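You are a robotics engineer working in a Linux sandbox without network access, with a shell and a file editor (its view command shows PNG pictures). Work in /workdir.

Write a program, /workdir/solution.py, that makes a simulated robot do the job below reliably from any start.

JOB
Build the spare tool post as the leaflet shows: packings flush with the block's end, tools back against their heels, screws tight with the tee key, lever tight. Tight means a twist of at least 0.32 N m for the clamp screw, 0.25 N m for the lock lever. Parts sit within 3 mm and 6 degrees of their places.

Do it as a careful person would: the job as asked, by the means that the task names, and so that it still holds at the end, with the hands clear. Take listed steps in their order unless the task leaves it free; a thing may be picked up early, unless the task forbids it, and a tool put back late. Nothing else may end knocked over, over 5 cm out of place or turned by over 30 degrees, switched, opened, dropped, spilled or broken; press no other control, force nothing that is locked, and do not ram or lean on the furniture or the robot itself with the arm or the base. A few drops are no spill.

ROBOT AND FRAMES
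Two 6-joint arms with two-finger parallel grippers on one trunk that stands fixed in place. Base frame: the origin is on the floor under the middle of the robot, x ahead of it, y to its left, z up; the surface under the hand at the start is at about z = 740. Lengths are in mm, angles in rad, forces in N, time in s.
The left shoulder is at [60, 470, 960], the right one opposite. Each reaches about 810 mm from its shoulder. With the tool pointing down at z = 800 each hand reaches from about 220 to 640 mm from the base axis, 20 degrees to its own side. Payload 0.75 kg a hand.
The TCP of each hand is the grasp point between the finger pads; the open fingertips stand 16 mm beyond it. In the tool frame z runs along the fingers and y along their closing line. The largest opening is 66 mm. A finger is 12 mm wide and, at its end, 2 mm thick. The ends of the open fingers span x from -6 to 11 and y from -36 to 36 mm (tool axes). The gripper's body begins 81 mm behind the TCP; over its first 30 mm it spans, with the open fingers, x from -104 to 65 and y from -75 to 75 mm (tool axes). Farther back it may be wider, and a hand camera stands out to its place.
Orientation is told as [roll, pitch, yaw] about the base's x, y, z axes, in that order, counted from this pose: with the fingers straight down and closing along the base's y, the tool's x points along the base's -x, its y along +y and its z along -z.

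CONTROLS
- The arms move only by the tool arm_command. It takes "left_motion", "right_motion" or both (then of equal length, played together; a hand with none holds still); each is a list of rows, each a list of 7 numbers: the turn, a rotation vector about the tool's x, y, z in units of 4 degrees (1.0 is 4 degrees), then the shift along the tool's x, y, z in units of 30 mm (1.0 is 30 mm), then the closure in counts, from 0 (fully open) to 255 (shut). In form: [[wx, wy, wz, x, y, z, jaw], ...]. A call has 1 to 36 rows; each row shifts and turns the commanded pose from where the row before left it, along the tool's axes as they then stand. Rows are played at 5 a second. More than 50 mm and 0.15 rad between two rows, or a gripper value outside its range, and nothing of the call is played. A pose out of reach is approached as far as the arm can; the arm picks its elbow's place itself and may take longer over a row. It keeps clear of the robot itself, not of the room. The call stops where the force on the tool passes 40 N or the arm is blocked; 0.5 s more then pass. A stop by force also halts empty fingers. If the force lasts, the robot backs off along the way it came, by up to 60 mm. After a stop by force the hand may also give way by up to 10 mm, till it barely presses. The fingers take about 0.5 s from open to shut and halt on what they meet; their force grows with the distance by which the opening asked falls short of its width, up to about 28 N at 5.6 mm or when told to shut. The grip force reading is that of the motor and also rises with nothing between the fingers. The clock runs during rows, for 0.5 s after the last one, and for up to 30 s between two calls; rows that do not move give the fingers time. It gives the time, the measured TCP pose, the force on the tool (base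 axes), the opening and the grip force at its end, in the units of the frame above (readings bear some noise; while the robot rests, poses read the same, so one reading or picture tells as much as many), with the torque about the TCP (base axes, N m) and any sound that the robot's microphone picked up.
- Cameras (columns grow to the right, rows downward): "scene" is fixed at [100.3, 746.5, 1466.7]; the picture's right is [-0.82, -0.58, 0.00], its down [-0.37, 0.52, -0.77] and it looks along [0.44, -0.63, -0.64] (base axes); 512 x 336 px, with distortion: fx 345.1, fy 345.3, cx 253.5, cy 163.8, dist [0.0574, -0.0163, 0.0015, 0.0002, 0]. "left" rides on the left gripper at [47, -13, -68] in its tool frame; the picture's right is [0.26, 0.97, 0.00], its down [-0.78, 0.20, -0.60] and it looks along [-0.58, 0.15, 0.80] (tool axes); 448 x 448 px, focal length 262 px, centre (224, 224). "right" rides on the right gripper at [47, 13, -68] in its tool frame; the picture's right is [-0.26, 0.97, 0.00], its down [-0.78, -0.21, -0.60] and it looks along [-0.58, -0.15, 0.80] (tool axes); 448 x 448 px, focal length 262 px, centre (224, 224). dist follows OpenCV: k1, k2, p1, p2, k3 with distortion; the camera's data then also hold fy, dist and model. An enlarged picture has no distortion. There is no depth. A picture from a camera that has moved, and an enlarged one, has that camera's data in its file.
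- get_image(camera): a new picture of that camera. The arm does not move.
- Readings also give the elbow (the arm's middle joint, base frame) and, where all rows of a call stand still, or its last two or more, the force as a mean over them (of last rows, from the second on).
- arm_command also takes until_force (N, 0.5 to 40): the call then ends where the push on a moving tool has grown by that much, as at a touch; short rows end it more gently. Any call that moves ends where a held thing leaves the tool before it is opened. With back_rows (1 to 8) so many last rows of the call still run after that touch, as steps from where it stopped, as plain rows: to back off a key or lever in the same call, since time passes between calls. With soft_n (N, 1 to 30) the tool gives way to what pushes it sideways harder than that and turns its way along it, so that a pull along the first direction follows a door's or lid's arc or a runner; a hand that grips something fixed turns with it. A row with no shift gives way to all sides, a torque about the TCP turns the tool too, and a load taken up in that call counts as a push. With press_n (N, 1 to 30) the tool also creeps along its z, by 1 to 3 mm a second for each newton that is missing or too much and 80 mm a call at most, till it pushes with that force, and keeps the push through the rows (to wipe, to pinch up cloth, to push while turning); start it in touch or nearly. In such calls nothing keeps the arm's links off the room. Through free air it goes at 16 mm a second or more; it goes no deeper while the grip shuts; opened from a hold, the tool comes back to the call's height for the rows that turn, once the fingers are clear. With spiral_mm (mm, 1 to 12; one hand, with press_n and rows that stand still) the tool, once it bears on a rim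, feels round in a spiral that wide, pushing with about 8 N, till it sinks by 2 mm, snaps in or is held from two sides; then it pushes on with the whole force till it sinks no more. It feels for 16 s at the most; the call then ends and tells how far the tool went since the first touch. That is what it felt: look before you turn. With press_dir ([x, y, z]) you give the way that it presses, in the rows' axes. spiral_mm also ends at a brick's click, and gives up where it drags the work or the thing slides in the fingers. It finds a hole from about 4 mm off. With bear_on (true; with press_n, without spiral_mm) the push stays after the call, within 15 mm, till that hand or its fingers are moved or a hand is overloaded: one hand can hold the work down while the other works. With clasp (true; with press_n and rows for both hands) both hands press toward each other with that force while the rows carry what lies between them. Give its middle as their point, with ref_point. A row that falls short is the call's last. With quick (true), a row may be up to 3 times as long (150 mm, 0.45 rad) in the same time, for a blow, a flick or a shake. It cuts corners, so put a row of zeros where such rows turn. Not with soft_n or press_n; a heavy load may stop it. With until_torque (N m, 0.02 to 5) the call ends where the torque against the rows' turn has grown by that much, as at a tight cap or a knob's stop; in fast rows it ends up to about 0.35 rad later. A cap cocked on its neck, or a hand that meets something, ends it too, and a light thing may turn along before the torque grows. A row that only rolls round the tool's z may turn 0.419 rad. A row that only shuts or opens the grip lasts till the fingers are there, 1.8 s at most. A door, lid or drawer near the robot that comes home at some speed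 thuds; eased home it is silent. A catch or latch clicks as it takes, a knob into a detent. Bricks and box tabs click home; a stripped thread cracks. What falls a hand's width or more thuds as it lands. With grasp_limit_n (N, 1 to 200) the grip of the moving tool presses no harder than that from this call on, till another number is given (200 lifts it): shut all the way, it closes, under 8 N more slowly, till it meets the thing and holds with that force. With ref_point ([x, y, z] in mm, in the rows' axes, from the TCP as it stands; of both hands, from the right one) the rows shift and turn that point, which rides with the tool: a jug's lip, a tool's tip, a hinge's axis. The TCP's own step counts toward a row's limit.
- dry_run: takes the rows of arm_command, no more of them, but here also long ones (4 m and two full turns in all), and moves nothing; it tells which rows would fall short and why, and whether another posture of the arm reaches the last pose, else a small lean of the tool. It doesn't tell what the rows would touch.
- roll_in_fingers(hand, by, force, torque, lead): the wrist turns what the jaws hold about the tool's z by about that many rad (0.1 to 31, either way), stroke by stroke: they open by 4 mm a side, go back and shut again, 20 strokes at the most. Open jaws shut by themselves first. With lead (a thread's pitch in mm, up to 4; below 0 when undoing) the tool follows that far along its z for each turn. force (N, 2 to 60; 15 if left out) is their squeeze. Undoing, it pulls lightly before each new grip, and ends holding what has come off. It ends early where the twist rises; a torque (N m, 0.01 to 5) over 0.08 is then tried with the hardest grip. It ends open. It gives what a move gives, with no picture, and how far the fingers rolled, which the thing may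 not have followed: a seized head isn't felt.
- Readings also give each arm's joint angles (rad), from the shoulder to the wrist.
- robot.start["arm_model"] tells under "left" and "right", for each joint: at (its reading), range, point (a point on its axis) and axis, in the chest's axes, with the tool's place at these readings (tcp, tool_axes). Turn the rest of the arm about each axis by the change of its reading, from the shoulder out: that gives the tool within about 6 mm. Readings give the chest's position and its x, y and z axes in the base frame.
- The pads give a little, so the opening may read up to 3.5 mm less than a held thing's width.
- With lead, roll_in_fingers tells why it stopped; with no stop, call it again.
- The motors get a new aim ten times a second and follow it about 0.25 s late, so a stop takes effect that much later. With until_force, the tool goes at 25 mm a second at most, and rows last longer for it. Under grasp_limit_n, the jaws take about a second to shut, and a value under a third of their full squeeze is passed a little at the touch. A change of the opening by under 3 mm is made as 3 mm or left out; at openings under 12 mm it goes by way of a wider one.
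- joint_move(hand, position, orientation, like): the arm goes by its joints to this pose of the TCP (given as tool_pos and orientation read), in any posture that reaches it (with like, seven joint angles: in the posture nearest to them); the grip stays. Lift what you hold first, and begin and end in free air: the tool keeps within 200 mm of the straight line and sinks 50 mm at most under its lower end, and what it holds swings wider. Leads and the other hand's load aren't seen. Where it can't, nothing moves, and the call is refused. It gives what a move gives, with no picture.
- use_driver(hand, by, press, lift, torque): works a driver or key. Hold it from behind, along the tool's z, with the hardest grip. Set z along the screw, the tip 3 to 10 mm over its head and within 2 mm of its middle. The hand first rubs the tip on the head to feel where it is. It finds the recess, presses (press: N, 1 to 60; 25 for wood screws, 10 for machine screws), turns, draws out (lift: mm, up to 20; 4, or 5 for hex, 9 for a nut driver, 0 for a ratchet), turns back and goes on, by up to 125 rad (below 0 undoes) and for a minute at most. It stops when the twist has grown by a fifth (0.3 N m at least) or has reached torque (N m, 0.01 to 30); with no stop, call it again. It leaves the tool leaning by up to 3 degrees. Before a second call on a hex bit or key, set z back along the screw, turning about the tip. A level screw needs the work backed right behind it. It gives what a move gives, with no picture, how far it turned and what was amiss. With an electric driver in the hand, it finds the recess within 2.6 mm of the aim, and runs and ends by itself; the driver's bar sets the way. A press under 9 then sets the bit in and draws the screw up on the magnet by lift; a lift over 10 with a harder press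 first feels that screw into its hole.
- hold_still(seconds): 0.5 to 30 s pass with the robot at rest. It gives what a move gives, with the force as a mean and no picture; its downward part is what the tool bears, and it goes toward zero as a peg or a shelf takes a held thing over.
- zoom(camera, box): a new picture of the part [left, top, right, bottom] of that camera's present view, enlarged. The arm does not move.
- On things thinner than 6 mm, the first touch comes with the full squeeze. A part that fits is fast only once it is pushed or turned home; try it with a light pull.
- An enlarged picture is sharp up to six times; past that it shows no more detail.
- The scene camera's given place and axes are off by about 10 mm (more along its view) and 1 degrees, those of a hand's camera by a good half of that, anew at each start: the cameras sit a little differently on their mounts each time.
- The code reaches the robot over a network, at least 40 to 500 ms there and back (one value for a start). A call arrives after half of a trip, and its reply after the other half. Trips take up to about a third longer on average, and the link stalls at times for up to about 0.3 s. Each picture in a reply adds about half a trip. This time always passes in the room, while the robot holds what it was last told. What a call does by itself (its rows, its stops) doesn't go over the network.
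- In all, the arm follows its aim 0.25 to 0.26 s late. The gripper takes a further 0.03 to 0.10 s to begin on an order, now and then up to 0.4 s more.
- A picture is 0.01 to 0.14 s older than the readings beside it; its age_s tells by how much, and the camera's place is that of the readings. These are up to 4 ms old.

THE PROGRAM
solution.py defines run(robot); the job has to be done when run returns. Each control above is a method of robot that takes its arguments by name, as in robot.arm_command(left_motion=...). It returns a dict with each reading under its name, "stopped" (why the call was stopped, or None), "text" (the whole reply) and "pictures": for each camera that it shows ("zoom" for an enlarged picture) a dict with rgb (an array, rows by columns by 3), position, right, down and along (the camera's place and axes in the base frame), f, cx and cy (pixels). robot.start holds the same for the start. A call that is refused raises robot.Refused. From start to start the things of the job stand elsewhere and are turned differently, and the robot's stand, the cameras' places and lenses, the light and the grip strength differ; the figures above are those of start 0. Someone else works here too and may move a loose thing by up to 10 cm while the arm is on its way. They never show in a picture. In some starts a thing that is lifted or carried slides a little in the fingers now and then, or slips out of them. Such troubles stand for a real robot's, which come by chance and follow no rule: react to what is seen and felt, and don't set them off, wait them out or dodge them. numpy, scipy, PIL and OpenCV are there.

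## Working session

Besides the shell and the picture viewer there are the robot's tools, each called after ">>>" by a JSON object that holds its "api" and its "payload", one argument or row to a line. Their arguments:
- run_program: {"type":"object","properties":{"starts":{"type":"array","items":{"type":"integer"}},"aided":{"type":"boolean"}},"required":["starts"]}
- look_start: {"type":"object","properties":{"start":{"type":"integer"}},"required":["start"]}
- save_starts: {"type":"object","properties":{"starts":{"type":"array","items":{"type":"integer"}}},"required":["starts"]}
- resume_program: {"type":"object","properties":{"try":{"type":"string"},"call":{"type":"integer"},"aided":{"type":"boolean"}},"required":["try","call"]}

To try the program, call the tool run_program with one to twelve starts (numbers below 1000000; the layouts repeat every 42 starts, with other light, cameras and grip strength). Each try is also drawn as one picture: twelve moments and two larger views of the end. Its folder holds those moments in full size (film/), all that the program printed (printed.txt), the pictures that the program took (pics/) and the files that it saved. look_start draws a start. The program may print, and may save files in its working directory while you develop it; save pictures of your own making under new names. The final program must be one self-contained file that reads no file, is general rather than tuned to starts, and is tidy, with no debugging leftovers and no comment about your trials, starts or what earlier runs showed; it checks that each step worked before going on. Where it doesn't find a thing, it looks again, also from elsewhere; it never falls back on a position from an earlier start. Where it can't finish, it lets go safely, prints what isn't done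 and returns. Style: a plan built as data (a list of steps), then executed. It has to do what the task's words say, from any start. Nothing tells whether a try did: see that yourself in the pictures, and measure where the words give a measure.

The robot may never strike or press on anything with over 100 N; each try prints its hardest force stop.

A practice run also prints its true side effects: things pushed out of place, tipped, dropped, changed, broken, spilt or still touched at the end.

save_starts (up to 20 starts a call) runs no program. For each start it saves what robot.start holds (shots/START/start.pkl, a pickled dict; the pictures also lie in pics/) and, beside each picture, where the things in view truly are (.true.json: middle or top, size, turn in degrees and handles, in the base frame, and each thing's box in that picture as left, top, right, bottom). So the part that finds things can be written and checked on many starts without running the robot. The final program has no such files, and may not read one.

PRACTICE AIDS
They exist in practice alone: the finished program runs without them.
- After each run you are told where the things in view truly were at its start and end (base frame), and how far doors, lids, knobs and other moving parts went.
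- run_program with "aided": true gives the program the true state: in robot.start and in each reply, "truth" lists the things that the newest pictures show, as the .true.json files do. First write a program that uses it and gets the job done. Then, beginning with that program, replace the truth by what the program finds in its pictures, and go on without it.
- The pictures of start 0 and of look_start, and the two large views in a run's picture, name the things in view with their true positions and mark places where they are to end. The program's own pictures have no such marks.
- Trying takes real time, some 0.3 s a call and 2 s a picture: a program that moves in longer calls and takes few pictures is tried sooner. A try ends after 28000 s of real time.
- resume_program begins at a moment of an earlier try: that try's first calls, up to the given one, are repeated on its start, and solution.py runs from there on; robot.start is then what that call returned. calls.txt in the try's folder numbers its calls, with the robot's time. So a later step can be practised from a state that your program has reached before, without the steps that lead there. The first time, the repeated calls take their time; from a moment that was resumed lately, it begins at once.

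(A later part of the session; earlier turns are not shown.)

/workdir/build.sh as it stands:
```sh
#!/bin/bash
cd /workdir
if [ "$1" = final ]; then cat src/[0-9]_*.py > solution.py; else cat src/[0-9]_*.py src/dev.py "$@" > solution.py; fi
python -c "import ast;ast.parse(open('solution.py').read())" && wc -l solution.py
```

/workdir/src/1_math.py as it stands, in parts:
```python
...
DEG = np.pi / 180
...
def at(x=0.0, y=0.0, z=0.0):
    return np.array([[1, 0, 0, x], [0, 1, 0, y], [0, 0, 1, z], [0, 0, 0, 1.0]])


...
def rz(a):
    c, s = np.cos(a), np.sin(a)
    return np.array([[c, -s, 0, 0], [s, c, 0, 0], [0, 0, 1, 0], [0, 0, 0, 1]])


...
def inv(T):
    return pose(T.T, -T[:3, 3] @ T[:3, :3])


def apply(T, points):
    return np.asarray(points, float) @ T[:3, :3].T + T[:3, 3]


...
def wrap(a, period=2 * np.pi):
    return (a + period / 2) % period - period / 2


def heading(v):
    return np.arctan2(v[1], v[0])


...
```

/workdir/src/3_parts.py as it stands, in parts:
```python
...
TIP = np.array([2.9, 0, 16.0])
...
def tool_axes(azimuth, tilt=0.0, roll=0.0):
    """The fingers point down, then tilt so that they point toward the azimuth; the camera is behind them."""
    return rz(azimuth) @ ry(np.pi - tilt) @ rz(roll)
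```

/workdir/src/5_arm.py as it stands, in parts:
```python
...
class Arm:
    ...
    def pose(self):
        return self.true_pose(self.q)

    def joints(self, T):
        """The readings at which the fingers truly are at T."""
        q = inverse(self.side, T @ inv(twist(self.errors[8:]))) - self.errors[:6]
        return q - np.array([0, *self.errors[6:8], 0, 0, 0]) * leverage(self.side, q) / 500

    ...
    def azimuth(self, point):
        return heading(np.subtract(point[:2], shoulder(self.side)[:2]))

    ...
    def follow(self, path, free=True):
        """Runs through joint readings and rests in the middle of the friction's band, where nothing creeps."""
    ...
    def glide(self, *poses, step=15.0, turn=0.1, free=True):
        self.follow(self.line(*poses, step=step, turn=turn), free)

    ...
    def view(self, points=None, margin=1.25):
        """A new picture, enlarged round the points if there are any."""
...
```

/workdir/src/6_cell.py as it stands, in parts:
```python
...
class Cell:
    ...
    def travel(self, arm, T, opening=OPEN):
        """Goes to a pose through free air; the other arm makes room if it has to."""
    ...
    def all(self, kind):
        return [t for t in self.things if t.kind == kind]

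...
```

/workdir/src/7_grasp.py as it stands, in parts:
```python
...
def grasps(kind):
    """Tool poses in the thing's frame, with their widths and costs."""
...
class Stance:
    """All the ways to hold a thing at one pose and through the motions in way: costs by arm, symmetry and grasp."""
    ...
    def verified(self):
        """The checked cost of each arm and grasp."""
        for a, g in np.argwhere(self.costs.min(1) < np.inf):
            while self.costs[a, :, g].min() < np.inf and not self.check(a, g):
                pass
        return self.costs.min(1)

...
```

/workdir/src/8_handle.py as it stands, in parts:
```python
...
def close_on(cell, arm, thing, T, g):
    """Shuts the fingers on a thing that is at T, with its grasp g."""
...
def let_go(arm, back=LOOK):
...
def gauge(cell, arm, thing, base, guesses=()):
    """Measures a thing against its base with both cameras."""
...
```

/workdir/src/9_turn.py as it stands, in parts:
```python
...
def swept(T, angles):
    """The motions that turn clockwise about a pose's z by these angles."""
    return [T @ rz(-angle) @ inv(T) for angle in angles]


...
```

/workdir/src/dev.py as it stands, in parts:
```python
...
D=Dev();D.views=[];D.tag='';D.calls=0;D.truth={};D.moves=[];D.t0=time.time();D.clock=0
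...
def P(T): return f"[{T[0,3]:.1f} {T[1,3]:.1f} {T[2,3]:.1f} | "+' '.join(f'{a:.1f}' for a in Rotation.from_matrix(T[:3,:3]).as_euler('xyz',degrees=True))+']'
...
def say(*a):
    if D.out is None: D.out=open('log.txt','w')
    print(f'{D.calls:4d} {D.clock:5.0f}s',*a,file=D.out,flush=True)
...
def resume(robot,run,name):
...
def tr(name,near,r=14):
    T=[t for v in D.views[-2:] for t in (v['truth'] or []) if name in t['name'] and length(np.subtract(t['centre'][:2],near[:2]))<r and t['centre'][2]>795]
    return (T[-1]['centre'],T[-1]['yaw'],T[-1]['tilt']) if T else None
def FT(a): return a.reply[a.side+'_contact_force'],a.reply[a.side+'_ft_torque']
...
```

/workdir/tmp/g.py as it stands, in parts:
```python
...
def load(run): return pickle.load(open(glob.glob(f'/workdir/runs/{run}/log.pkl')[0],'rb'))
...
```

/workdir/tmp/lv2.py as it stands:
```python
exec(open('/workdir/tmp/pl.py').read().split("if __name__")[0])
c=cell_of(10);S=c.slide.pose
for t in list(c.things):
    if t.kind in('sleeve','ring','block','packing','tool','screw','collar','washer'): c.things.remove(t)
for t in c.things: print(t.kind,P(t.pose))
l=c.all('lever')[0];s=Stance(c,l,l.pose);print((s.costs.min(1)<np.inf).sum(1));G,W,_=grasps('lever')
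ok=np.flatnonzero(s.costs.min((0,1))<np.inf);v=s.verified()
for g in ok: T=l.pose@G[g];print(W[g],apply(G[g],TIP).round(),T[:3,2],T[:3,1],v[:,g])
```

```bash
cd /workdir; ./L 056
```

```text
/workdir/runs/056_start0
 351 0s [(8.1, 'left', 45, 12), (inf, 'left', 5, 17), (inf, 'left', 10, 18), (inf, 'left', 15, 18), (inf, 'left', 20, 17)]
 357 870s ([4.0, -2.2, 0.2], [0.13, 0.04, -0.03])
 361 877s 3 [0.4 0.7 87.0 | 0.1 -0.1 -86.5] -85.92635308735869 ([562.0, 4.0, 903.0], -175.0, 0)
 364 890s ([2.8, -1.6, 3.8], [-0.15, -0.13, -0.05])
 368 895s 1.5 [0.3 0.4 85.9 | 0.8 0.7 155.4] 143.5477538083592 ([536.0, 42.0, 901.0], 64.0, 0)
 368 895s == kept cranked
 371 904s 1 0.8 [ 1.25 1.13 -0.84] -1.6 [-1.5, 1.3, -2.0] [-0.16, -0.13, -0.03] 
 372 906s 2 0.7 [ 0.78 0.77 -1.37] -0.9 [-1.1, 0.9, -1.7] [0.01, -0.02, -0.02] 
 373 908s 3 1.4 [ 0.73 1.3 -1.15] 3.6 [2.6, -4.1, 0.8] [0.14, 0.1, 0.01] 
 374 910s 4 1.0 [ 0.76 0.73 -0.68] -0.0 [1.3, -0.5, -1.0] [0.1, 0.14, 0.05] 
 376 911s 5 0.9 [ 1.62 -0.02 0.92] 0.3 [-4.1, 2.4, -2.1] [-0.09, -0.17, -0.03] ([544.0, 51.0, 901.0], 37.0, 0)
 377 914s 6 1.1 [1.12 0.45 0.66] -0.4 [-0.4, 1.0, -1.9] [-0.1, -0.05, 0.06] 
 378 916s 7 2.7 [2.38 1.36 0.84] 1.9 [-3.4, 1.9, -2.2] [-0.17, -0.11, 0.02] 
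 379 917s 8 2.5 [2.41 0.69 1.89] 3.2 [-3.8, 1.2, -3.0] [-0.09, -0.19, 0.0] 
 380 919s 9 2.9 [2.7 1.61 2.18] -1.0 [1.2, -1.2, -0.8] [0.09, 0.07, -0.05] 
 382 921s 10 1.4 [1.49 1.14 1.77] -4.0 [3.8, -2.8, -1.1] [0.14, 0.21, -0.05] ([570.0, 54.0, 901.0], -23.0, 0)
 383 923s 11 1.6 [ 1.6 -0.23 1.7 ] 6.8 [-5.9, 4.0, -2.0] [-0.15, -0.15, 0.09] 
 384 925s 12 1.9 [2.11 0. 1.16] 8.7 [-7.1, 5.1, -2.0] [-0.14, -0.12, 0.03] 
 385 927s 13 0.5 [0.71 0.11 0.13] -3.8 [2.6, -2.8, -1.6] [0.16, 0.18, -0.04] 
 386 929s 14 0.9 [ 0.25 -0.97 0.83] 6.2 [-4.9, 4.1, -2.1] [-0.13, -0.16, 0.04] 
 388 931s 15 0.5 [ 0.55 -0.27 -0.78] 6.5 [-5.3, 4.7, -1.5] [-0.13, -0.12, 0.01] ([586.0, 34.0, 901.0], -82.0, 0)
 389 934s 16 0.2 [1.2 0.12 0.62] 3.3 [-2.7, 2.7, -0.9] [0.05, 0.08, -0.02] 
 390 936s 17 0.3 [-0.77 -0.29 -0.03] -7.5 [9.6, -7.2, 0.8] [0.06, 0.23, 0.01] 
 391 937s 18 0.9 [ 0.08 -0.95 -1.59] 0.7 [-0.9, 0.9, -0.3] [0.13, 0.12, -0.04] 
 392 939s 19 1.2 [-1.56 -0.66 -2.23] -1.7 [3.1, -3.1, 0.3] [0.17, 0.13, 0.0] 
 394 941s 20 2.5 [-1.83 -1.75 -2.92] 2.1 [-4.4, 5.5, -1.5] [-0.03, -0.04, 0.01] ([578.0, 11.0, 900.0], -136.0, 0)
 396 944s 21 4.0 [-3.28 -2.31 -4.2 ] 2.1 [6.8, -4.1, 1.6] [0.1, 0.13, -0.02] ([574.0, 8.0, 900.0], -148.0, 0)
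 398 946s 22 4.8 [-4.44 -1.91 -4.94] -0.8 [-3.5, 4.2, -1.1] [-0.04, -0.09, -0.02] ([569.0, 5.0, 900.0], -161.0, 0)
 400 949s 23 6.1 [-5.53 -2.52 -5.48] 6.2 [8.9, -6.3, 3.7] [0.26, 0.18, 0.02] ([564.0, 4.0, 900.0], -171.0, 0)
 402 951s 24 3.0 [-2.79 -2.02 -6.91] -5.2 [-6.3, 8.0, -1.4] [-0.01, -0.13, -0.01] ([557.0, 4.0, 900.0], 174.0, 0)
 404 954s 25 5.0 [-5.14 -2.3 -7.71] -3.7 [-3.4, 4.3, -0.7] [-0.09, -0.16, -0.05] ([553.0, 4.0, 900.0], 165.0, 0)
 406 956s 26 5.5 [-6.49 -2.47 -8.07] 9.8 [9.1, -3.8, 2.7] [0.13, 0.15, 0.02] ([548.0, 6.0, 900.0], 154.0, 0)
 407 959s 27 2.7 [-5.28 -4.08 -8.12] -5.6 [-2.4, 7.4, 0.6] [-0.14, -0.06, -0.03] 
 408 961s 28 2.2 [-6.23 -3.95 -8.69] -3.0 [0.0, 4.7, 1.6] [-0.1, -0.15, -0.09] 
 409 963s 29 1.2 [-6.3 -3.34 -9.34] 3.5 [4.9, -0.6, 1.8] [-0.04, 0.04, 0.01] 
 411 965s 30 0.5 [ -4.87 -1.75 -10.4 ] 2.1 [3.4, -0.7, 2.3] [0.09, 0.05, 0.0] ([535.0, 22.0, 900.0], 108.0, 0)
 412 967s 31 1.0 [ -3.39 0.21 -10. ] 5.3 [6.7, -3.8, 2.9] [0.17, 0.11, -0.01] 
 413 969s 32 -0.0 [ -3.59 -0.15 -10.22] -1.0 [0.0, 1.0, 1.8] [-0.17, -0.15, -0.07] 
 414 971s 33 -0.3 [ -3.11 0.21 -11.02] -1.5 [-0.5, 1.6, 2.3] [-0.18, -0.16, -0.06] 
 416 973s 34 3.5 [ -2.56 4.86 -10.82] 5.5 [11.1, -10.5, 5.7] [0.06, 0.12, -0.07] ([537.0, 43.0, 900.0], 61.0, 0)
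 418 976s 35 4.9 [ -0.99 6.58 -10.95] 2.6 [7.1, -8.0, 3.4] [0.04, 0.06, -0.04] ([539.0, 47.0, 900.0], 51.0, 0)
 420 978s 36 5.7 [ 0.28 8. -10.94] 3.0 [2.6, -7.0, 3.0] [-0.14, -0.29, -0.04] ([543.0, 50.0, 900.0], 41.0, 0)
 421 981s 37 1.5 [ 0.48 2.13 -2.68] -0.7 [2.7, -3.0, 1.3] [-0.02, -0.03, -0.01] 
 422 983s 38 1.8 [1.76 0.39 1.06] -0.5 [1.0, -1.2, 0.9] [0.13, 0.18, -0.05] 
 423 985s 39 2.8 [2.62 1.13 1.81] 0.5 [-0.5, 0.3, -2.0] [0.14, 0.13, -0.04] 
 425 987s 40 1.7 [1.8 1.29 1.86] -1.4 [1.3, -1.7, -1.3] [0.09, 0.1, -0.06] ([570.0, 55.0, 899.0], -22.0, 0)
 426 989s 41 1.2 [1.65 1.45 2.08] 0.0 [0.0, 0.1, -0.8] [0.09, 0.22, -0.07] 
 427 991s 42 1.8 [2.14 0.26 1.31] 0.2 [-0.4, -0.4, -1.4] [0.17, 0.19, -0.09] 
 428 993s 43 0.4 [1. 0.62 1.34] -6.4 [4.8, -4.3, -1.0] [0.21, 0.2, -0.03] 
 429 995s 44 0.1 [1.03 0.61 0.66] -0.1 [0.8, 0.5, 0.7] [0.09, 0.22, -0.02] 
 431 997s 45 -0.4 [0.77 0.79 0.48] 1.7 [-1.7, 1.1, -1.4] [0.1, -0.01, -0.01] ([586.0, 33.0, 899.0], -83.0, 0)
 432 999s 46 -0.8 [0.08 0.89 0.47] -1.1 [0.7, -1.0, -1.4] [0.19, 0.19, -0.03] 
 433 1001s 47 -0.8 [-0.69 0.76 -1.23] -1.5 [2.0, -1.4, -0.4] [0.15, 0.14, -0.06] 
 434 1003s 48 0.1 [-0.49 0.03 -2.04] -1.0 [-0.8, -0.9, -1.2] [-0.01, -0.16, 0.03] 
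 435 1005s 49 0.7 [-1.04 -0.32 -2.86] 4.9 [-7.2, 8.2, -1.6] [-0.12, -0.14, -0.01] 
 437 1006s 50 2.2 [-2.55 -0.93 -3.33] 0.6 [5.1, -2.7, 0.9] [-0.07, -0.03, -0.03] ([578.0, 11.0, 899.0], -136.0, 0)
 439 1009s 51 3.9 [-3.77 -1.7 -2.94] 1.4 [7.0, -5.3, 0.8] [0.06, 0.15, -0.02] ([574.0, 7.0, 899.0], -149.0, 0)
 441 1011s 52 4.4 [-3.75 -2.36 -3.74] 1.5 [1.9, -0.2, 0.9] [-0.13, -0.06, 0.01] ([568.0, 5.0, 899.0], -162.0, 0)
 443 1014s 53 6.0 [-5.02 -3.71 -4.37] 1.3 [-0.2, 4.4, -0.4] [0.0, -0.13, -0.02] ([563.0, 4.0, 899.0], -173.0, 0)
 445 1016s 54 7.7 [-7.11 -5.12 -4.96] 2.7 [2.5, 1.4, 1.3] [-0.21, -0.09, 0.0] ([559.0, 3.0, 899.0], 177.0, 0)
 447 1019s 55 7.9 [-8.35 -6.25 -7.61] -3.5 [-3.0, 7.4, 0.9] [-0.09, -0.2, 0.0] ([556.0, 4.0, 899.0], 170.0, 0)
 449 1022s 56 8.7 [-10.69 -5.63 -10. ] 4.0 [4.4, 0.8, 1.3] [-0.19, -0.13, 0.01] ([554.0, 4.0, 899.0], 166.0, 0)
 451 1024s 57 6.9 [-10.77 -5.38 -13.09] 1.0 [2.5, 2.5, 1.4] [-0.15, -0.36, -0.09] ([551.0, 5.0, 899.0], 161.0, 0)
 453 1027s 58 3.0 [ -3.75 0.21 -13.15] 1.5 [1.6, -0.4, 1.3] [0.04, 0.03, -0.01] ([551.0, 5.0, 899.0], 160.0, 0)
 454 1030s 59 0.2 [1.11 1.06 0.88] -2.2 [-2.3, 1.0, -0.9] [-0.08, -0.16, -0.03] 
 456 1032s 60 0.6 [0.42 0.89 0.87] 0.3 [-0.2, -0.4, -1.4] [-0.02, 0.05, 0.02] ([551.0, 5.0, 899.0], 160.0, 0)
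 457 1034s 61 1.4 [ 0.04 1.46 -0.44] 1.6 [2.0, -1.2, -1.4] [-0.2, -0.1, -0.01] 
 458 1036s 62 0.7 [0.41 0.74 1.34] 0.5 [0.7, -0.5, -2.6] [-0.19, -0.09, 0.0] 
 459 1038s 63 1.5 [-0.28 1.55 0.83] -0.2 [0.4, 0.1, -0.5] [-0.13, -0.06, 0.01] 
 460 1040s 64 0.4 [-0.58 0.63 0.07] 0.5 [1.1, -1.0, -0.2] [0.04, 0.11, 0.03] 
 462 1041s 65 0.8 [0.61 0.51 0.79] 0.0 [-3.1, 2.1, -1.7] [-0.13, -0.17, -0.04] ([551.0, 5.0, 899.0], 160.0, 0)
 463 1044s 66 0.9 [ 0.14 1.17 -0.65] -1.6 [1.7, 0.6, -0.8] [-0.02, 0.02, 0.02] 
 464 1046s 67 -0.5 [-0.09 -0.72 2.19] -1.0 [1.5, -0.5, -1.3] [0.09, 0.21, -0.01] 
 465 1048s 68 1.3 [0.97 1.03 1.72] 1.0 [-0.9, -0.6, -1.8] [-0.11, -0.17, -0.01] 
 466 1050s 69 1.7 [1.62 0.55 2.24] 4.2 [-4.6, 2.6, -1.7] [-0.1, -0.19, 0.01] 
 468 1051s 70 0.5 [0.56 0.76 1.53] -1.8 [1.8, -0.5, -0.6] [0.06, 0.16, 0.0] ([551.0, 5.0, 899.0], 160.0, 0)
 469 1054s 71 -0.5 [-0.57 -0.22 0.3 ] -4.3 [3.7, -2.8, 0.3] [0.01, 0.17, -0.04] 
 470 1056s 72 -0.6 [-0.32 0.59 -0.2 ] -4.0 [3.5, -2.0, 0.3] [0.12, 0.18, 0.0] 
 471 1058s 73 0.4 [1.25 0.93 1.13] 4.3 [-4.6, 1.2, -1.5] [-0.06, -0.18, 0.0] 
 472 1059s 74 -0.3 [0.65 0.9 1.42] -0.3 [0.8, 0.2, 0.4] [0.13, 0.18, -0.02] 
 474 1061s 75 -0.3 [0.92 0.74 1.37] 1.1 [-1.6, 0.5, -0.4] [0.07, 0.01, 0.0] ([551.0, 5.0, 899.0], 160.0, 0)
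 475 1064s 76 -0.8 [0.34 0.95 0.61] 1.8 [-2.6, 1.2, -1.0] [0.09, 0.04, -0.02] 
 476 1066s 77 -1.1 [-0.69 1.08 -0.05] -5.6 [7.3, -5.4, 0.1] [0.04, 0.13, -0.03] 
 477 1067s 78 -1.0 [0.72 0.85 0.09] 4.2 [-7.8, 5.7, -2.1] [-0.14, -0.17, 0.04] 
 478 1069s 79 -1.4 [0.17 1.5 0.34] -1.0 [2.8, -2.2, -0.9] [0.05, 0.04, -0.01] 
 480 1071s 80 -0.8 [-0.53 1.29 -0.26] -1.0 [4.1, -4.0, 0.1] [0.13, 0.07, 0.04] ([551.0, 5.0, 899.0], 160.0, 0)
 481 1074s 81 -0.8 [0.5 0.57 1.3 ] 0.0 [-1.2, 1.3, -0.8] [0.17, 0.13, -0.01] 
 482 1075s 82 0.1 [-0.42 0.47 -0.27] 1.2 [4.0, -4.2, 0.2] [0.2, 0.16, -0.02] 
 483 1077s 83 0.0 [-0.36 0.95 1.54] 1.5 [2.2, -1.8, -0.1] [0.15, 0.15, 0.01] 
 484 1079s 84 2.8 [-2.68 -0.93 -2.05] 3.6 [3.9, -2.3, 0.2] [0.02, 0.0, -0.02] 
 486 1081s 85 5.7 [-5.97 -3.33 -6.28] -0.5 [-0.3, 2.3, -0.1] [-0.13, -0.17, -0.04] ([551.0, 5.0, 899.0], 160.0, 0)
 488 1084s 86 7.7 [-9.42 -4.77 -9.68] 4.2 [4.5, 0.5, 1.9] [-0.19, -0.15, -0.05] ([551.0, 5.0, 899.0], 159.0, 0)
 490 1087s 87 7.9 [-11.67 -5. -12.85] 8.9 [8.6, -2.9, 1.8] [-0.18, -0.18, -0.01] ([550.0, 5.0, 899.0], 158.0, 0)
 492 1089s 88 3.8 [ -8.17 -3.71 -17.31] -4.6 [-2.1, 4.6, 5.4] [-0.05, -0.17, -0.02] ([550.0, 5.0, 899.0], 157.0, 0)
 493 1092s 89 -0.0 [-0.46 -0.42 -0.77] -3.3 [-2.1, 2.6, -0.6] [-0.01, 0.06, 0.04] 
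 497 1096s 1.5 [0.1 0.6 83.4 | 0.8 -0.3 155.3] ([566.0, 4.0, 899.0], -166.0, 0) ([560.0, 30.0, 823.0], 90.0, 0)
 497 1096s real 347 cpu 7
```

```bash
cd /workdir && cat > exp/x20.py <<'E'
CRANK=48.0
def crank_pose(cell, axes, angle, height):
    place = apply(cell.slide.pose, (CRANK * np.cos(angle), CRANK * np.sin(angle), height + 34.5))
    return at(*place) @ axes @ at(-2, 0, 4)
def experiment(robot):
    c=resume(robot,'055_start0','started');l=c.all('lever')[0]
    S=c.slide.pose
    def st(): T=inv(S)@l.pose;return heading(T[:3,0]),T[2,3]
    a0,h=st();arm=c.arms[0];axes=tool_axes(arm.azimuth(S[:3,3]),45*DEG)
    def enter():
        a0,h=st()
        T=crank_pose(c,axes,a0+50*DEG,h)
        c.travel(arm,at(z=30)@T,0);arm.glide(T,step=8);return a0+50*DEG,h
    for n in (5.5,):
        a,h=enter();D.tag='crank'
        arm.follow([arm.joints(crank_pose(c,axes,a-d,h-1.5*d/2/np.pi)) for d in np.arange(0,n*2*np.pi,20*DEG)],False)
        say(FT(arm));arm.glide(at(z=30)@arm.pose,free=False)
        end=a-n*2*np.pi
        gauge(c,arm,l,c.slide,[S@at(z=h-n*p)@rz(end-k*DEG) for k in range(-15,91,15) for p in (1.5,)])
        say(n,P(inv(S)@l.pose),wrap(end)/DEG,tr('lever',l.middle,60))
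    for k in range(6):
        for span in (90,70,50,30):
            s=Stance(c,l,l.pose,swept(l.pose,np.linspace(0,span*DEG,5)[1:]));s.costs[:,:,s.widths<20]=np.inf;v=s.verified()
            if v.min()<12: break
        a,g=np.unravel_index(v.argmin(),v.shape);arm=c.arms[a];say(span,arm.side,v.min(),apply(grasps('lever')[0][g],TIP))
        close_on(c,arm,l,l.pose,g);T=l.pose;big=0
        for ang in range(6,span+1,6):
            arm.glide(T@rz(-ang*DEG)@inv(l.in_hand),free=False);c.view(arm.twin)
            say('  ',ang,round(heading((inv(T)@arm.pose@l.in_hand)[:3,0])/DEG,1),*FT(arm),arm.opening,arm.reply[arm.side+'_grasp_force'],tr('lever',l.middle,90))
            big+=FT(arm)[1][2]>0.55
            if FT(arm)[1][2]>1.3: break
        let_go(arm);l.mounted=True
        gauge(c,arm,l,c.slide,[l.pose@rz(d*DEG) for d in range(0,span,15)]);say(P(inv(S)@l.pose),tr('lever',l.middle,90),tr('block',l.middle,90))
        if big>3: break
E
./build.sh exp/x20.py
```

```text
2049 solution.py
```

>>> {"api": "resume_program", "payload": {
  "try": "055_start0",
  "call": 351,
  "aided": true
}}

```text
start 0: the program ran to its end; ended at 1210 s after 201 calls; force stops 1, the hardest at 40 N; side effects: tp lever is still touched; picture: runs/057_start0/film.png
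truly, at the start (base frame, mm): bronze pivot sleeve middle [442.0, 23.0, 764.0], turned 88.0 degrees; seating ring middle [723.0, 318.0, 744.0], turned 32.0 degrees; slotted tool block middle [529.0, 233.0, 761.0], turned 90.0 degrees; heeled packing middle [431.0, 447.0, 748.0], turned -113.0 degrees; green lathe tool middle [679.0, 426.0, 746.0], turned -100.0 degrees; heeled packing middle [402.0, 303.0, 748.0], turned 177.0 degrees; green lathe tool middle [540.0, 388.0, 746.0], turned -107.0 degrees; tall post collar middle [542.0, -382.0, 754.0], turned 34.0 degrees; brass thrust washer middle [659.0, -107.0, 762.0], turned -126.0 degrees; clamp screw middle [412.0, -49.0, 745.0], turned -64.0 degrees; clamp screw middle [546.0, -171.0, 745.0], turned -115.0 degrees; clamp screw middle [367.0, -268.0, 745.0], turned 87.0 degrees; clamp screw middle [370.0, -354.0, 745.0], turned 96.0 degrees; lock lever middle [650.0, -264.0, 751.0], turned -16.0 degrees; screw block middle [450.0, -280.0, 751.0], turned -90.0 degrees; washer peg middle [659.0, -107.0, 752.0], turned -126.0 degrees
truly, at the end (base frame, mm): seating ring middle [560.0, 30.0, 798.0], turned -91.0 degrees; slotted tool block middle [560.0, 30.0, 823.0], turned 89.0 degrees; heeled packing middle [431.0, 447.0, 748.0], turned -113.0 degrees; green lathe tool middle [679.0, 426.0, 746.0], turned -100.0 degrees; heeled packing middle [402.0, 303.0, 748.0], turned 177.0 degrees; green lathe tool middle [540.0, 388.0, 746.0], turned -107.0 degrees; tall post collar middle [560.0, 30.0, 858.0], turned 16.0 degrees; brass thrust washer middle [560.0, 30.0, 874.0], turned -161.0 degrees; clamp screw middle [412.0, -49.0, 745.0], turned -64.0 degrees; clamp screw middle [546.0, -171.0, 745.0],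 turned -115.0 degrees; clamp screw middle [367.0, -268.0, 745.0], turned 87.0 degrees; clamp screw middle [370.0, -354.0, 745.0], turned 96.0 degrees; lock lever middle [537.0, 16.0, 899.0], turned 121.0 degrees; washer peg middle [659.0, -107.0, 752.0], turned -126.0 degrees; tool post leaflet middle [870.0, -11.0, 873.0], turned -92.0 degrees; screw block middle [450.0, -280.0, 751.0], turned -90.0 degrees
```

```bash
cd /workdir; ./L 057
```

```text
/workdir/runs/057_start0
 358 879s ([2.2, -1.8, 0.4], [0.18, 0.12, -0.06])
 362 886s 5.5 [0.1 0.4 84.3 | 0.6 -0.4 93.6] 94.0736469126413 ([560.0, 57.0, 900.0], 1.0, 0)
 362 886s 50 right 6.939848810169662 [ 2.06 -1.19 17.17]
 374 913s 6 -6.1 [-1.3, -1.9, 4.1] [-0.34, 0.27, 0.17] 29.3 28.1 ([563.0, 56.0, 900.0], -6.0, 0)
 376 916s 12 -12.1 [-0.2, -0.5, 2.9] [-0.36, 0.29, 0.07] 29.3 28.3 ([566.0, 56.0, 899.0], -12.0, 0)
 378 918s 18 -18.1 [-5.6, -4.0, -1.9] [0.12, -0.15, -0.03] 29.3 27.8 ([568.0, 55.0, 899.0], -18.0, 0)
 380 921s 24 -24.5 [2.2, 2.1, 0.5] [0.05, 0.33, 0.01] 29.3 28.2 ([571.0, 54.0, 899.0], -24.0, 0)
 382 923s 30 -30.7 [-2.2, -2.2, -0.2] [0.26, 0.1, 0.11] 29.3 28.5 ([573.0, 53.0, 899.0], -30.0, 0)
 384 926s 36 -36.5 [2.0, 4.7, 3.9] [-0.21, 0.26, -0.2] 29.3 28.1 ([576.0, 52.0, 899.0], -36.0, 0)
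 386 928s 42 -42.1 [0.0, -1.9, -0.9] [-0.05, -0.04, 0.07] 29.3 28.0 ([578.0, 50.0, 899.0], -41.0, 0)
 388 930s 48 -48.3 [-4.1, -8.1, -0.5] [0.14, -0.21, 0.07] 29.3 28.0 ([580.0, 48.0, 899.0], -48.0, 0)
 393 940s [-0.3 -0.3 84.0 | 1.1 0.7 42.7] ([580.0, 48.0, 899.0], -48.0, 0) ([560.0, 30.0, 823.0], 90.0, 0)
 393 940s 70 left 5.125110302876728 [ 1.5 -1.5 16.88]
 403 964s 6 -6.1 [-6.7, 6.6, 0.1] [-0.1, -0.16, -0.05] 29.4 27.7 ([582.0, 45.0, 899.0], -56.0, 0)
 405 967s 12 -12.1 [-3.8, 5.7, -1.7] [-0.11, -0.17, -0.08] 29.4 28.0 ([583.0, 43.0, 899.0], -62.0, 0)
 407 970s 18 -18.0 [-4.9, 6.3, -0.7] [-0.15, -0.13, -0.17] 29.4 28.3 ([585.0, 40.0, 899.0], -67.0, 0)
 409 972s 24 -24.2 [-2.6, 0.5, -0.1] [0.25, 0.1, 0.1] 29.4 27.8 ([586.0, 37.0, 899.0], -74.0, 0)
 411 975s 30 -30.2 [-1.5, 1.1, -0.7] [0.1, -0.04, 0.05] 29.4 28.0 ([586.0, 35.0, 899.0], -80.0, 0)
 413 978s 36 -36.3 [3.7, -4.0, -0.5] [0.28, 0.23, 0.0] 29.4 27.7 ([587.0, 32.0, 899.0], -86.0, 0)
 415 980s 42 -42.4 [3.6, -3.0, -0.2] [0.34, 0.23, -0.08] 29.4 27.5 ([587.0, 29.0, 899.0], -92.0, 0)
 417 982s 48 -48.4 [4.1, -3.6, -1.4] [0.24, 0.25, -0.14] 29.4 28.1 ([586.0, 26.0, 899.0], -98.0, 0)
 419 985s 54 -54.6 [3.9, -2.8, 0.2] [0.29, 0.21, -0.16] 29.4 27.6 ([586.0, 23.0, 899.0], -104.0, 0)
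 421 987s 60 -60.6 [3.4, -2.7, -3.4] [0.27, 0.12, -0.08] 29.4 27.9 ([585.0, 21.0, 899.0], -110.0, 0)
 423 989s 66 -66.6 [3.1, -3.3, -2.6] [0.23, 0.11, -0.12] 29.4 28.1 ([584.0, 18.0, 899.0], -116.0, 0)
 428 999s [0.3 0.4 83.7 | 0.1 1.3 -27.0] ([584.0, 18.0, 899.0], -116.0, 0) ([560.0, 30.0, 823.0], 90.0, 0)
 428 999s 90 left 8.221045405964695 [ 1.84 1.06 16.88]
 440 1027s 6 -6.2 [-2.6, 3.5, -3.3] [-0.12, -0.24, -0.11] 29.3 28.2 ([582.0, 16.0, 899.0], -123.0, 0)
 442 1030s 12 -12.2 [6.0, -6.5, -0.5] [0.02, -0.01, 0.05] 29.3 27.8 ([581.0, 13.0, 899.0], -129.0, 0)
 444 1032s 18 -18.3 [3.4, -4.3, -0.9] [0.02, -0.07, -0.01] 29.3 28.4 ([579.0, 11.0, 899.0], -135.0, 0)
 446 1034s 24 -24.6 [3.9, -3.7, 1.1] [0.22, -0.09, 0.11] 29.3 28.0 ([577.0, 9.0, 899.0], -141.0, 0)
 448 1037s 30 -30.8 [2.7, -3.1, -3.4] [0.16, -0.26, 0.02] 29.3 28.2 ([574.0, 8.0, 899.0], -148.0, 0)
 450 1039s 36 -36.4 [5.8, -6.6, 0.9] [0.3, 0.23, 0.08] 29.3 28.2 ([572.0, 6.0, 899.0], -153.0, 0)
 452 1042s 42 -42.3 [1.5, -1.6, -0.5] [-0.09, -0.25, 0.02] 29.3 28.3 ([570.0, 5.0, 899.0], -159.0, 0)
 454 1044s 48 -48.3 [3.7, -3.1, -2.7] [-0.13, -0.19, -0.03] 29.3 28.0 ([567.0, 4.0, 899.0], -165.0, 0)
 456 1047s 54 -54.1 [1.8, -2.8, -3.6] [-0.18, -0.22, -0.02] 29.3 27.8 ([564.0, 4.0, 899.0], -171.0, 0)
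 458 1050s 60 -60.3 [5.8, -3.3, 2.3] [0.27, 0.0, -0.03] 29.3 28.0 ([561.0, 3.0, 899.0], -177.0, 0)
 460 1052s 66 -66.3 [6.1, -4.0, -1.9] [0.07, 0.2, -0.21] 29.3 27.8 ([559.0, 3.0, 899.0], 177.0, 0)
 462 1055s 72 -72.1 [2.6, -4.4, -1.5] [-0.13, 0.24, -0.2] 29.3 27.8 ([556.0, 4.0, 899.0], 172.0, 0)
 464 1057s 78 -77.8 [-3.2, 0.3, -2.5] [-0.1, -0.12, 0.22] 29.4 27.8 ([554.0, 4.0, 899.0], 168.0, 0)
 466 1060s 84 -83.6 [-3.9, 1.1, -3.1] [-0.09, 0.3, -0.2] 29.4 27.9 ([554.0, 4.0, 899.0], 166.0, 0)
 468 1062s 90 -89.8 [-4.4, 1.7, -0.8] [-0.16, 0.08, 0.04] 29.6 27.9 ([552.0, 5.0, 899.0], 163.0, 0)
 473 1072s [0.1 -0.5 83.4 | -1.2 0.1 -107.3] ([552.0, 5.0, 899.0], 163.0, 0) ([560.0, 30.0, 823.0], 90.0, 0)
 473 1072s 50 right 5.425494982135636 [-2.38 0. 17.17]
 484 1098s 6 -5.5 [3.5, 2.6, 0.0] [-0.1, -0.06, 0.15] 29.4 28.4 ([552.0, 5.0, 899.0], 163.0, 0)
 486 1101s 12 -11.5 [8.8, 5.5, 0.4] [-0.29, -0.01, 0.32] 29.4 28.2 ([552.0, 5.0, 899.0], 162.0, 0)
 488 1104s 18 -17.8 [3.2, 3.5, -0.8] [0.27, -0.43, 0.1] 29.6 28.0 ([550.0, 5.0, 899.0], 158.0, 0)
 490 1106s 24 -23.7 [9.2, 10.3, 0.5] [-0.15, -0.05, 0.13] 29.6 28.5 ([547.0, 7.0, 899.0], 152.0, 0)
 492 1109s 30 -29.6 [12.0, 11.5, -2.4] [-0.09, 0.15, 0.23] 29.6 28.0 ([545.0, 8.0, 899.0], 146.0, 0)
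 494 1111s 36 -35.8 [6.4, 4.0, -1.1] [0.78, -0.05, 0.83] 29.6 28.2 ([543.0, 10.0, 899.0], 140.0, 0)
 496 1114s 42 -41.5 [5.7, 3.9, -0.9] [0.32, 0.05, 0.61] 29.6 28.0 ([541.0, 12.0, 899.0], 134.0, 0)
 498 1116s 48 -47.1 [3.0, 0.4, 0.4] [0.55, -0.21, 1.1] 29.6 28.8 ([539.0, 14.0, 899.0], 128.0, 0)
 503 1126s [0.5 -0.1 83.5 | -1.1 -0.4 -149.4] ([539.0, 14.0, 899.0], 128.0, 0) ([561.0, 30.0, 823.0], 90.0, 0)
 503 1126s 30 right 5.76716018768174 [-2.3 -0.62 17.17]
 513 1145s 6 -5.7 [-3.1, -2.5, -5.2] [0.01, -0.38, 0.03] 29.3 28.7 ([539.0, 14.0, 899.0], 128.0, 0)
 515 1148s 12 -11.7 [4.4, 5.7, -2.8] [-0.17, 0.13, 0.12] 29.4 28.0 ([539.0, 14.0, 899.0], 128.0, 0)
 517 1150s 18 -17.7 [-1.6, -2.5, -3.2] [0.12, -0.09, 0.45] 29.4 28.2 ([539.0, 14.0, 899.0], 128.0, 0)
 519 1153s 24 -22.9 [3.3, 2.8, 1.1] [0.02, 0.55, 0.93] 29.6 28.2 ([539.0, 14.0, 899.0], 127.0, 0)
 521 1155s 30 -28.3 [2.7, -0.8, -0.4] [0.3, 0.55, 1.57] 30.6 27.9 ([537.0, 16.0, 899.0], 122.0, 0)
 525 1160s [0.4 -0.4 82.9 | -0.1 -1.4 -159.8] ([537.0, 16.0, 899.0], 122.0, 0) ([560.0, 30.0, 823.0], 89.0, 0)
 525 1160s 90 left 9.48088691714683 [-2.05 0.55 16.88]
 539 1192s 6 -5.5 [6.8, -10.9, 4.5] [0.12, 0.18, 0.31] 29.3 28.1 ([537.0, 16.0, 899.0], 122.0, 0)
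 541 1195s 12 -11.5 [4.2, -4.6, -4.1] [0.12, 0.03, 0.41] 29.4 27.9 ([537.0, 16.0, 899.0], 122.0, 0)
 543 1197s 18 -17.0 [11.6, -11.5, -2.6] [-0.11, 0.26, 0.45] 29.4 28.4 ([537.0, 16.0, 899.0], 122.0, 0)
 545 1200s 24 -23.5 [9.5, -7.5, -7.7] [-0.4, -0.25, 0.07] 29.1 27.6 ([537.0, 16.0, 899.0], 122.0, 0)
 547 1203s 30 -28.8 [9.9, -8.9, -5.1] [-0.36, -0.12, 0.35] 28.9 27.9 ([537.0, 16.0, 899.0], 122.0, 0)
 549 1205s 36 -35.4 [11.8, -9.9, -7.0] [-0.42, -0.26, 0.18] 28.3 27.8 ([537.0, 16.0, 899.0], 122.0, 0)
 551 1208s 42 -40.9 [19.8, -19.2, -4.5] [-0.1, 0.04, 0.51] 27.7 27.9 ([537.0, 16.0, 899.0], 122.0, 0)
 552 1210s !! arm_command stopped in row 5 (left hand): the force on the tool passed its limit at 40 N (the readings are from after the stop); the commanded pose is now the measured one
 552 1210s Traceback (most recent call last):
 File "solution.py", line 1962, in run
 try: experiment(robot)
 File "solution.py", line 2043, in experiment
 arm.glide(T@rz(-ang*DEG)@inv(l.in_hand),free=False);c.view(arm.twin)
 File "solution.py", line 874, in glide
 self.follow(self.line(*poses, step=step, turn=turn), free)
 File "solution.py", line 1969, in _f
 try: _follow(self,path,*a,**k)
 File "solution.py", line 856, in follow
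 self.send()
 File "solution.py", line 848, in send
 raise (Slip if 'left the tool' in why else Stop)(f'the {self.side} arm was stopped: {why}')
<run_path>.Stop: the left arm was stopped: stopped in row 5 (left hand): the force on the tool passed its limit at 40 N (the readings are from after the stop); the commanded pose is now the measured one

 552 1210s real 428 cpu 10
```

```bash
cd /workdir && python - <<'E'
import json,glob,numpy as np
nom={'bronze pivot sleeve':(764,0),'seating ring':(744,0),'slotted tool block':(761,0),'heeled packing':(748,0),'green lathe tool':(746,0),'tall post collar':(754,0),'brass thrust washer':(762,0),'clamp screw':(745,83)}
for s in range(20):
    T={}
    for f in glob.glob(f'shots/{s}/pics/*.true.json'):
        d=json.load(open(f));d=d if isinstance(d,list) else d.get('things',d)
        for t in d: T[(t['name'],tuple(t['centre']))]=t
    out=[]
    for (n,c),t in T.items():
        if n in nom and (abs(c[2]-nom[n][0])>1.5 or abs(t['tilt']-nom[n][1])>4):
            near=[m.split()[-1] for (m,e) in T if e!=c and np.hypot(e[0]-c[0],e[1]-c[1])<60]
            out.append(f"{n.split()[-1]} z{c[2]:.0f} t{t['tilt']} {near}")
    print(s,out)
E
```

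```text
0 []
1 []
2 ['packing z758 t27 []']
3 ["packing z761 t19 ['rest']"]
4 []
5 ["packing z756 t0 ['ring']"]
6 []
7 ['packing z759 t19 []']
8 ['packing z751 t91 []']
9 []
10 ['packing z758 t14 []']
11 []
12 ['packing z762 t0 []']
13 []
14 ['packing z756 t13 []']
15 []
16 ['packing z758 t26 []', 'packing z751 t5 []', "screw z761 t0 ['screw', 'block']"]
17 []
18 ["packing z756 t14 ['rest']"]
19 ['packing z752 t16 []']
```

```bash
cd /workdir && grep -h "thread_on\|slide_in\|push_flush\|push_to_heel" exp/x[2-8].py | cut -c1-260; cat build.sh L; ./L 017_start0 2>/dev/null | head -30; python tmp/lv2.py 2>&1 | tail -8
```

```text
    sl=thread_on(c,'sleeve',c.slide,at(),[STUD_TOP+3]);keep(c,'sleeve')
    thread_on(c,'ring',sl,at(),[STUD_TOP+4,51]);keep(c,'ring')
    thread_on(c,'block',c.all('sleeve')[0],at(z=8),hov);keep(c,'block')
    t0=slide_in(c,'tool',inv(B.pose)@p0.pose@ON_PACKING,0,2.3);keep(c,'t0')
    t1=slide_in(c,'tool',inv(B.pose)@p1.pose@ON_PACKING,8,2.3);keep(c,'t1')
    push_to_heel(c,t1,p1);keep(c,'tools')
#!/bin/bash
cd /workdir
if [ "$1" = final ]; then cat src/[0-9]_*.py > solution.py; else cat src/[0-9]_*.py src/dev.py "$@" > solution.py; fi
python -c "import ast;ast.parse(open('solution.py').read())" && wc -l solution.py
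#!/bin/bash
d=$(ls -d /workdir/runs/* | tail -1); [ -n "$1" ] && d=$(ls -d /workdir/runs/$1* | tail -1); echo $d; sed 's/np.float64(\([-0-9.e]*\))/\1/g; s/  */ /g' $d/log.txt | { [ -n "$A" ] && cat || grep -v ' gauge \[\[\|^ *[~^][~^]*$'; } | cut -c1-300${W:-230}
/workdir/runs/017_start0
 2 2s left (rot [-0.17 -0.05 0.14] mm [ 7.83 -2.97 -3.38]) 0.9460455834729299
 5 8s right (rot [ 0.1 -0.26 -0.07] mm [-6.5 3.39 -0.61]) 0.9285001282594845
 25 60s left [558.5 36.8 793.6 | 0.0 0.0 0.6] 9
 44 111s right [554.7 31.6 793.5 | 0.0 0.0 0.3] 18
 44 111s left [ 0.47 0.05 0.08 -1.75 1.45 -0.61 0.03 -0.11 -0.27 0.01 0.02 0.5 -0.46 -1.36] [-1.11 1.77 -0.36 -0.95 -0.9 0.74] [ 0.59 -0.22 -2.76 0.33 -1.72 -0.19]
 44 111s right [ 1.27 0.17 0.1 -3.03 0.61 -0.04 0.11 0.08 0.23 0.15 -0. 0.98 0.45 -0.39] [ 0.44 4.67 -5.51 1. 3.19 -0.13] [ 0.29 -0.15 -1.46 0.73 -0.82 1.17]
 44 111s resid [0.09 0.15 0.06 0.21 0.22 0.62]
 74 165s == kept survey
 74 165s real 118 cpu 11
leaflet [781.4 133.8 739.8 | -0.2 0.2 -0.6]
screw block [355.1 -275.6 740.5 | 0.2 -0.2 -89.3]
key block [542.8 -312.4 740.8 | -0.1 0.3 71.9]
peg [562.9 -153.6 740.0 | 0.0 0.0 -60.3]
rest [324.1 391.7 739.8 | 0.5 -0.1 110.0]
key [543.6 -312.2 745.7 | 0.0 0.0 72.4]
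lever [680.9 -127.8 754.5 | -90.0 9.0 -100.7]
[0 0]
```

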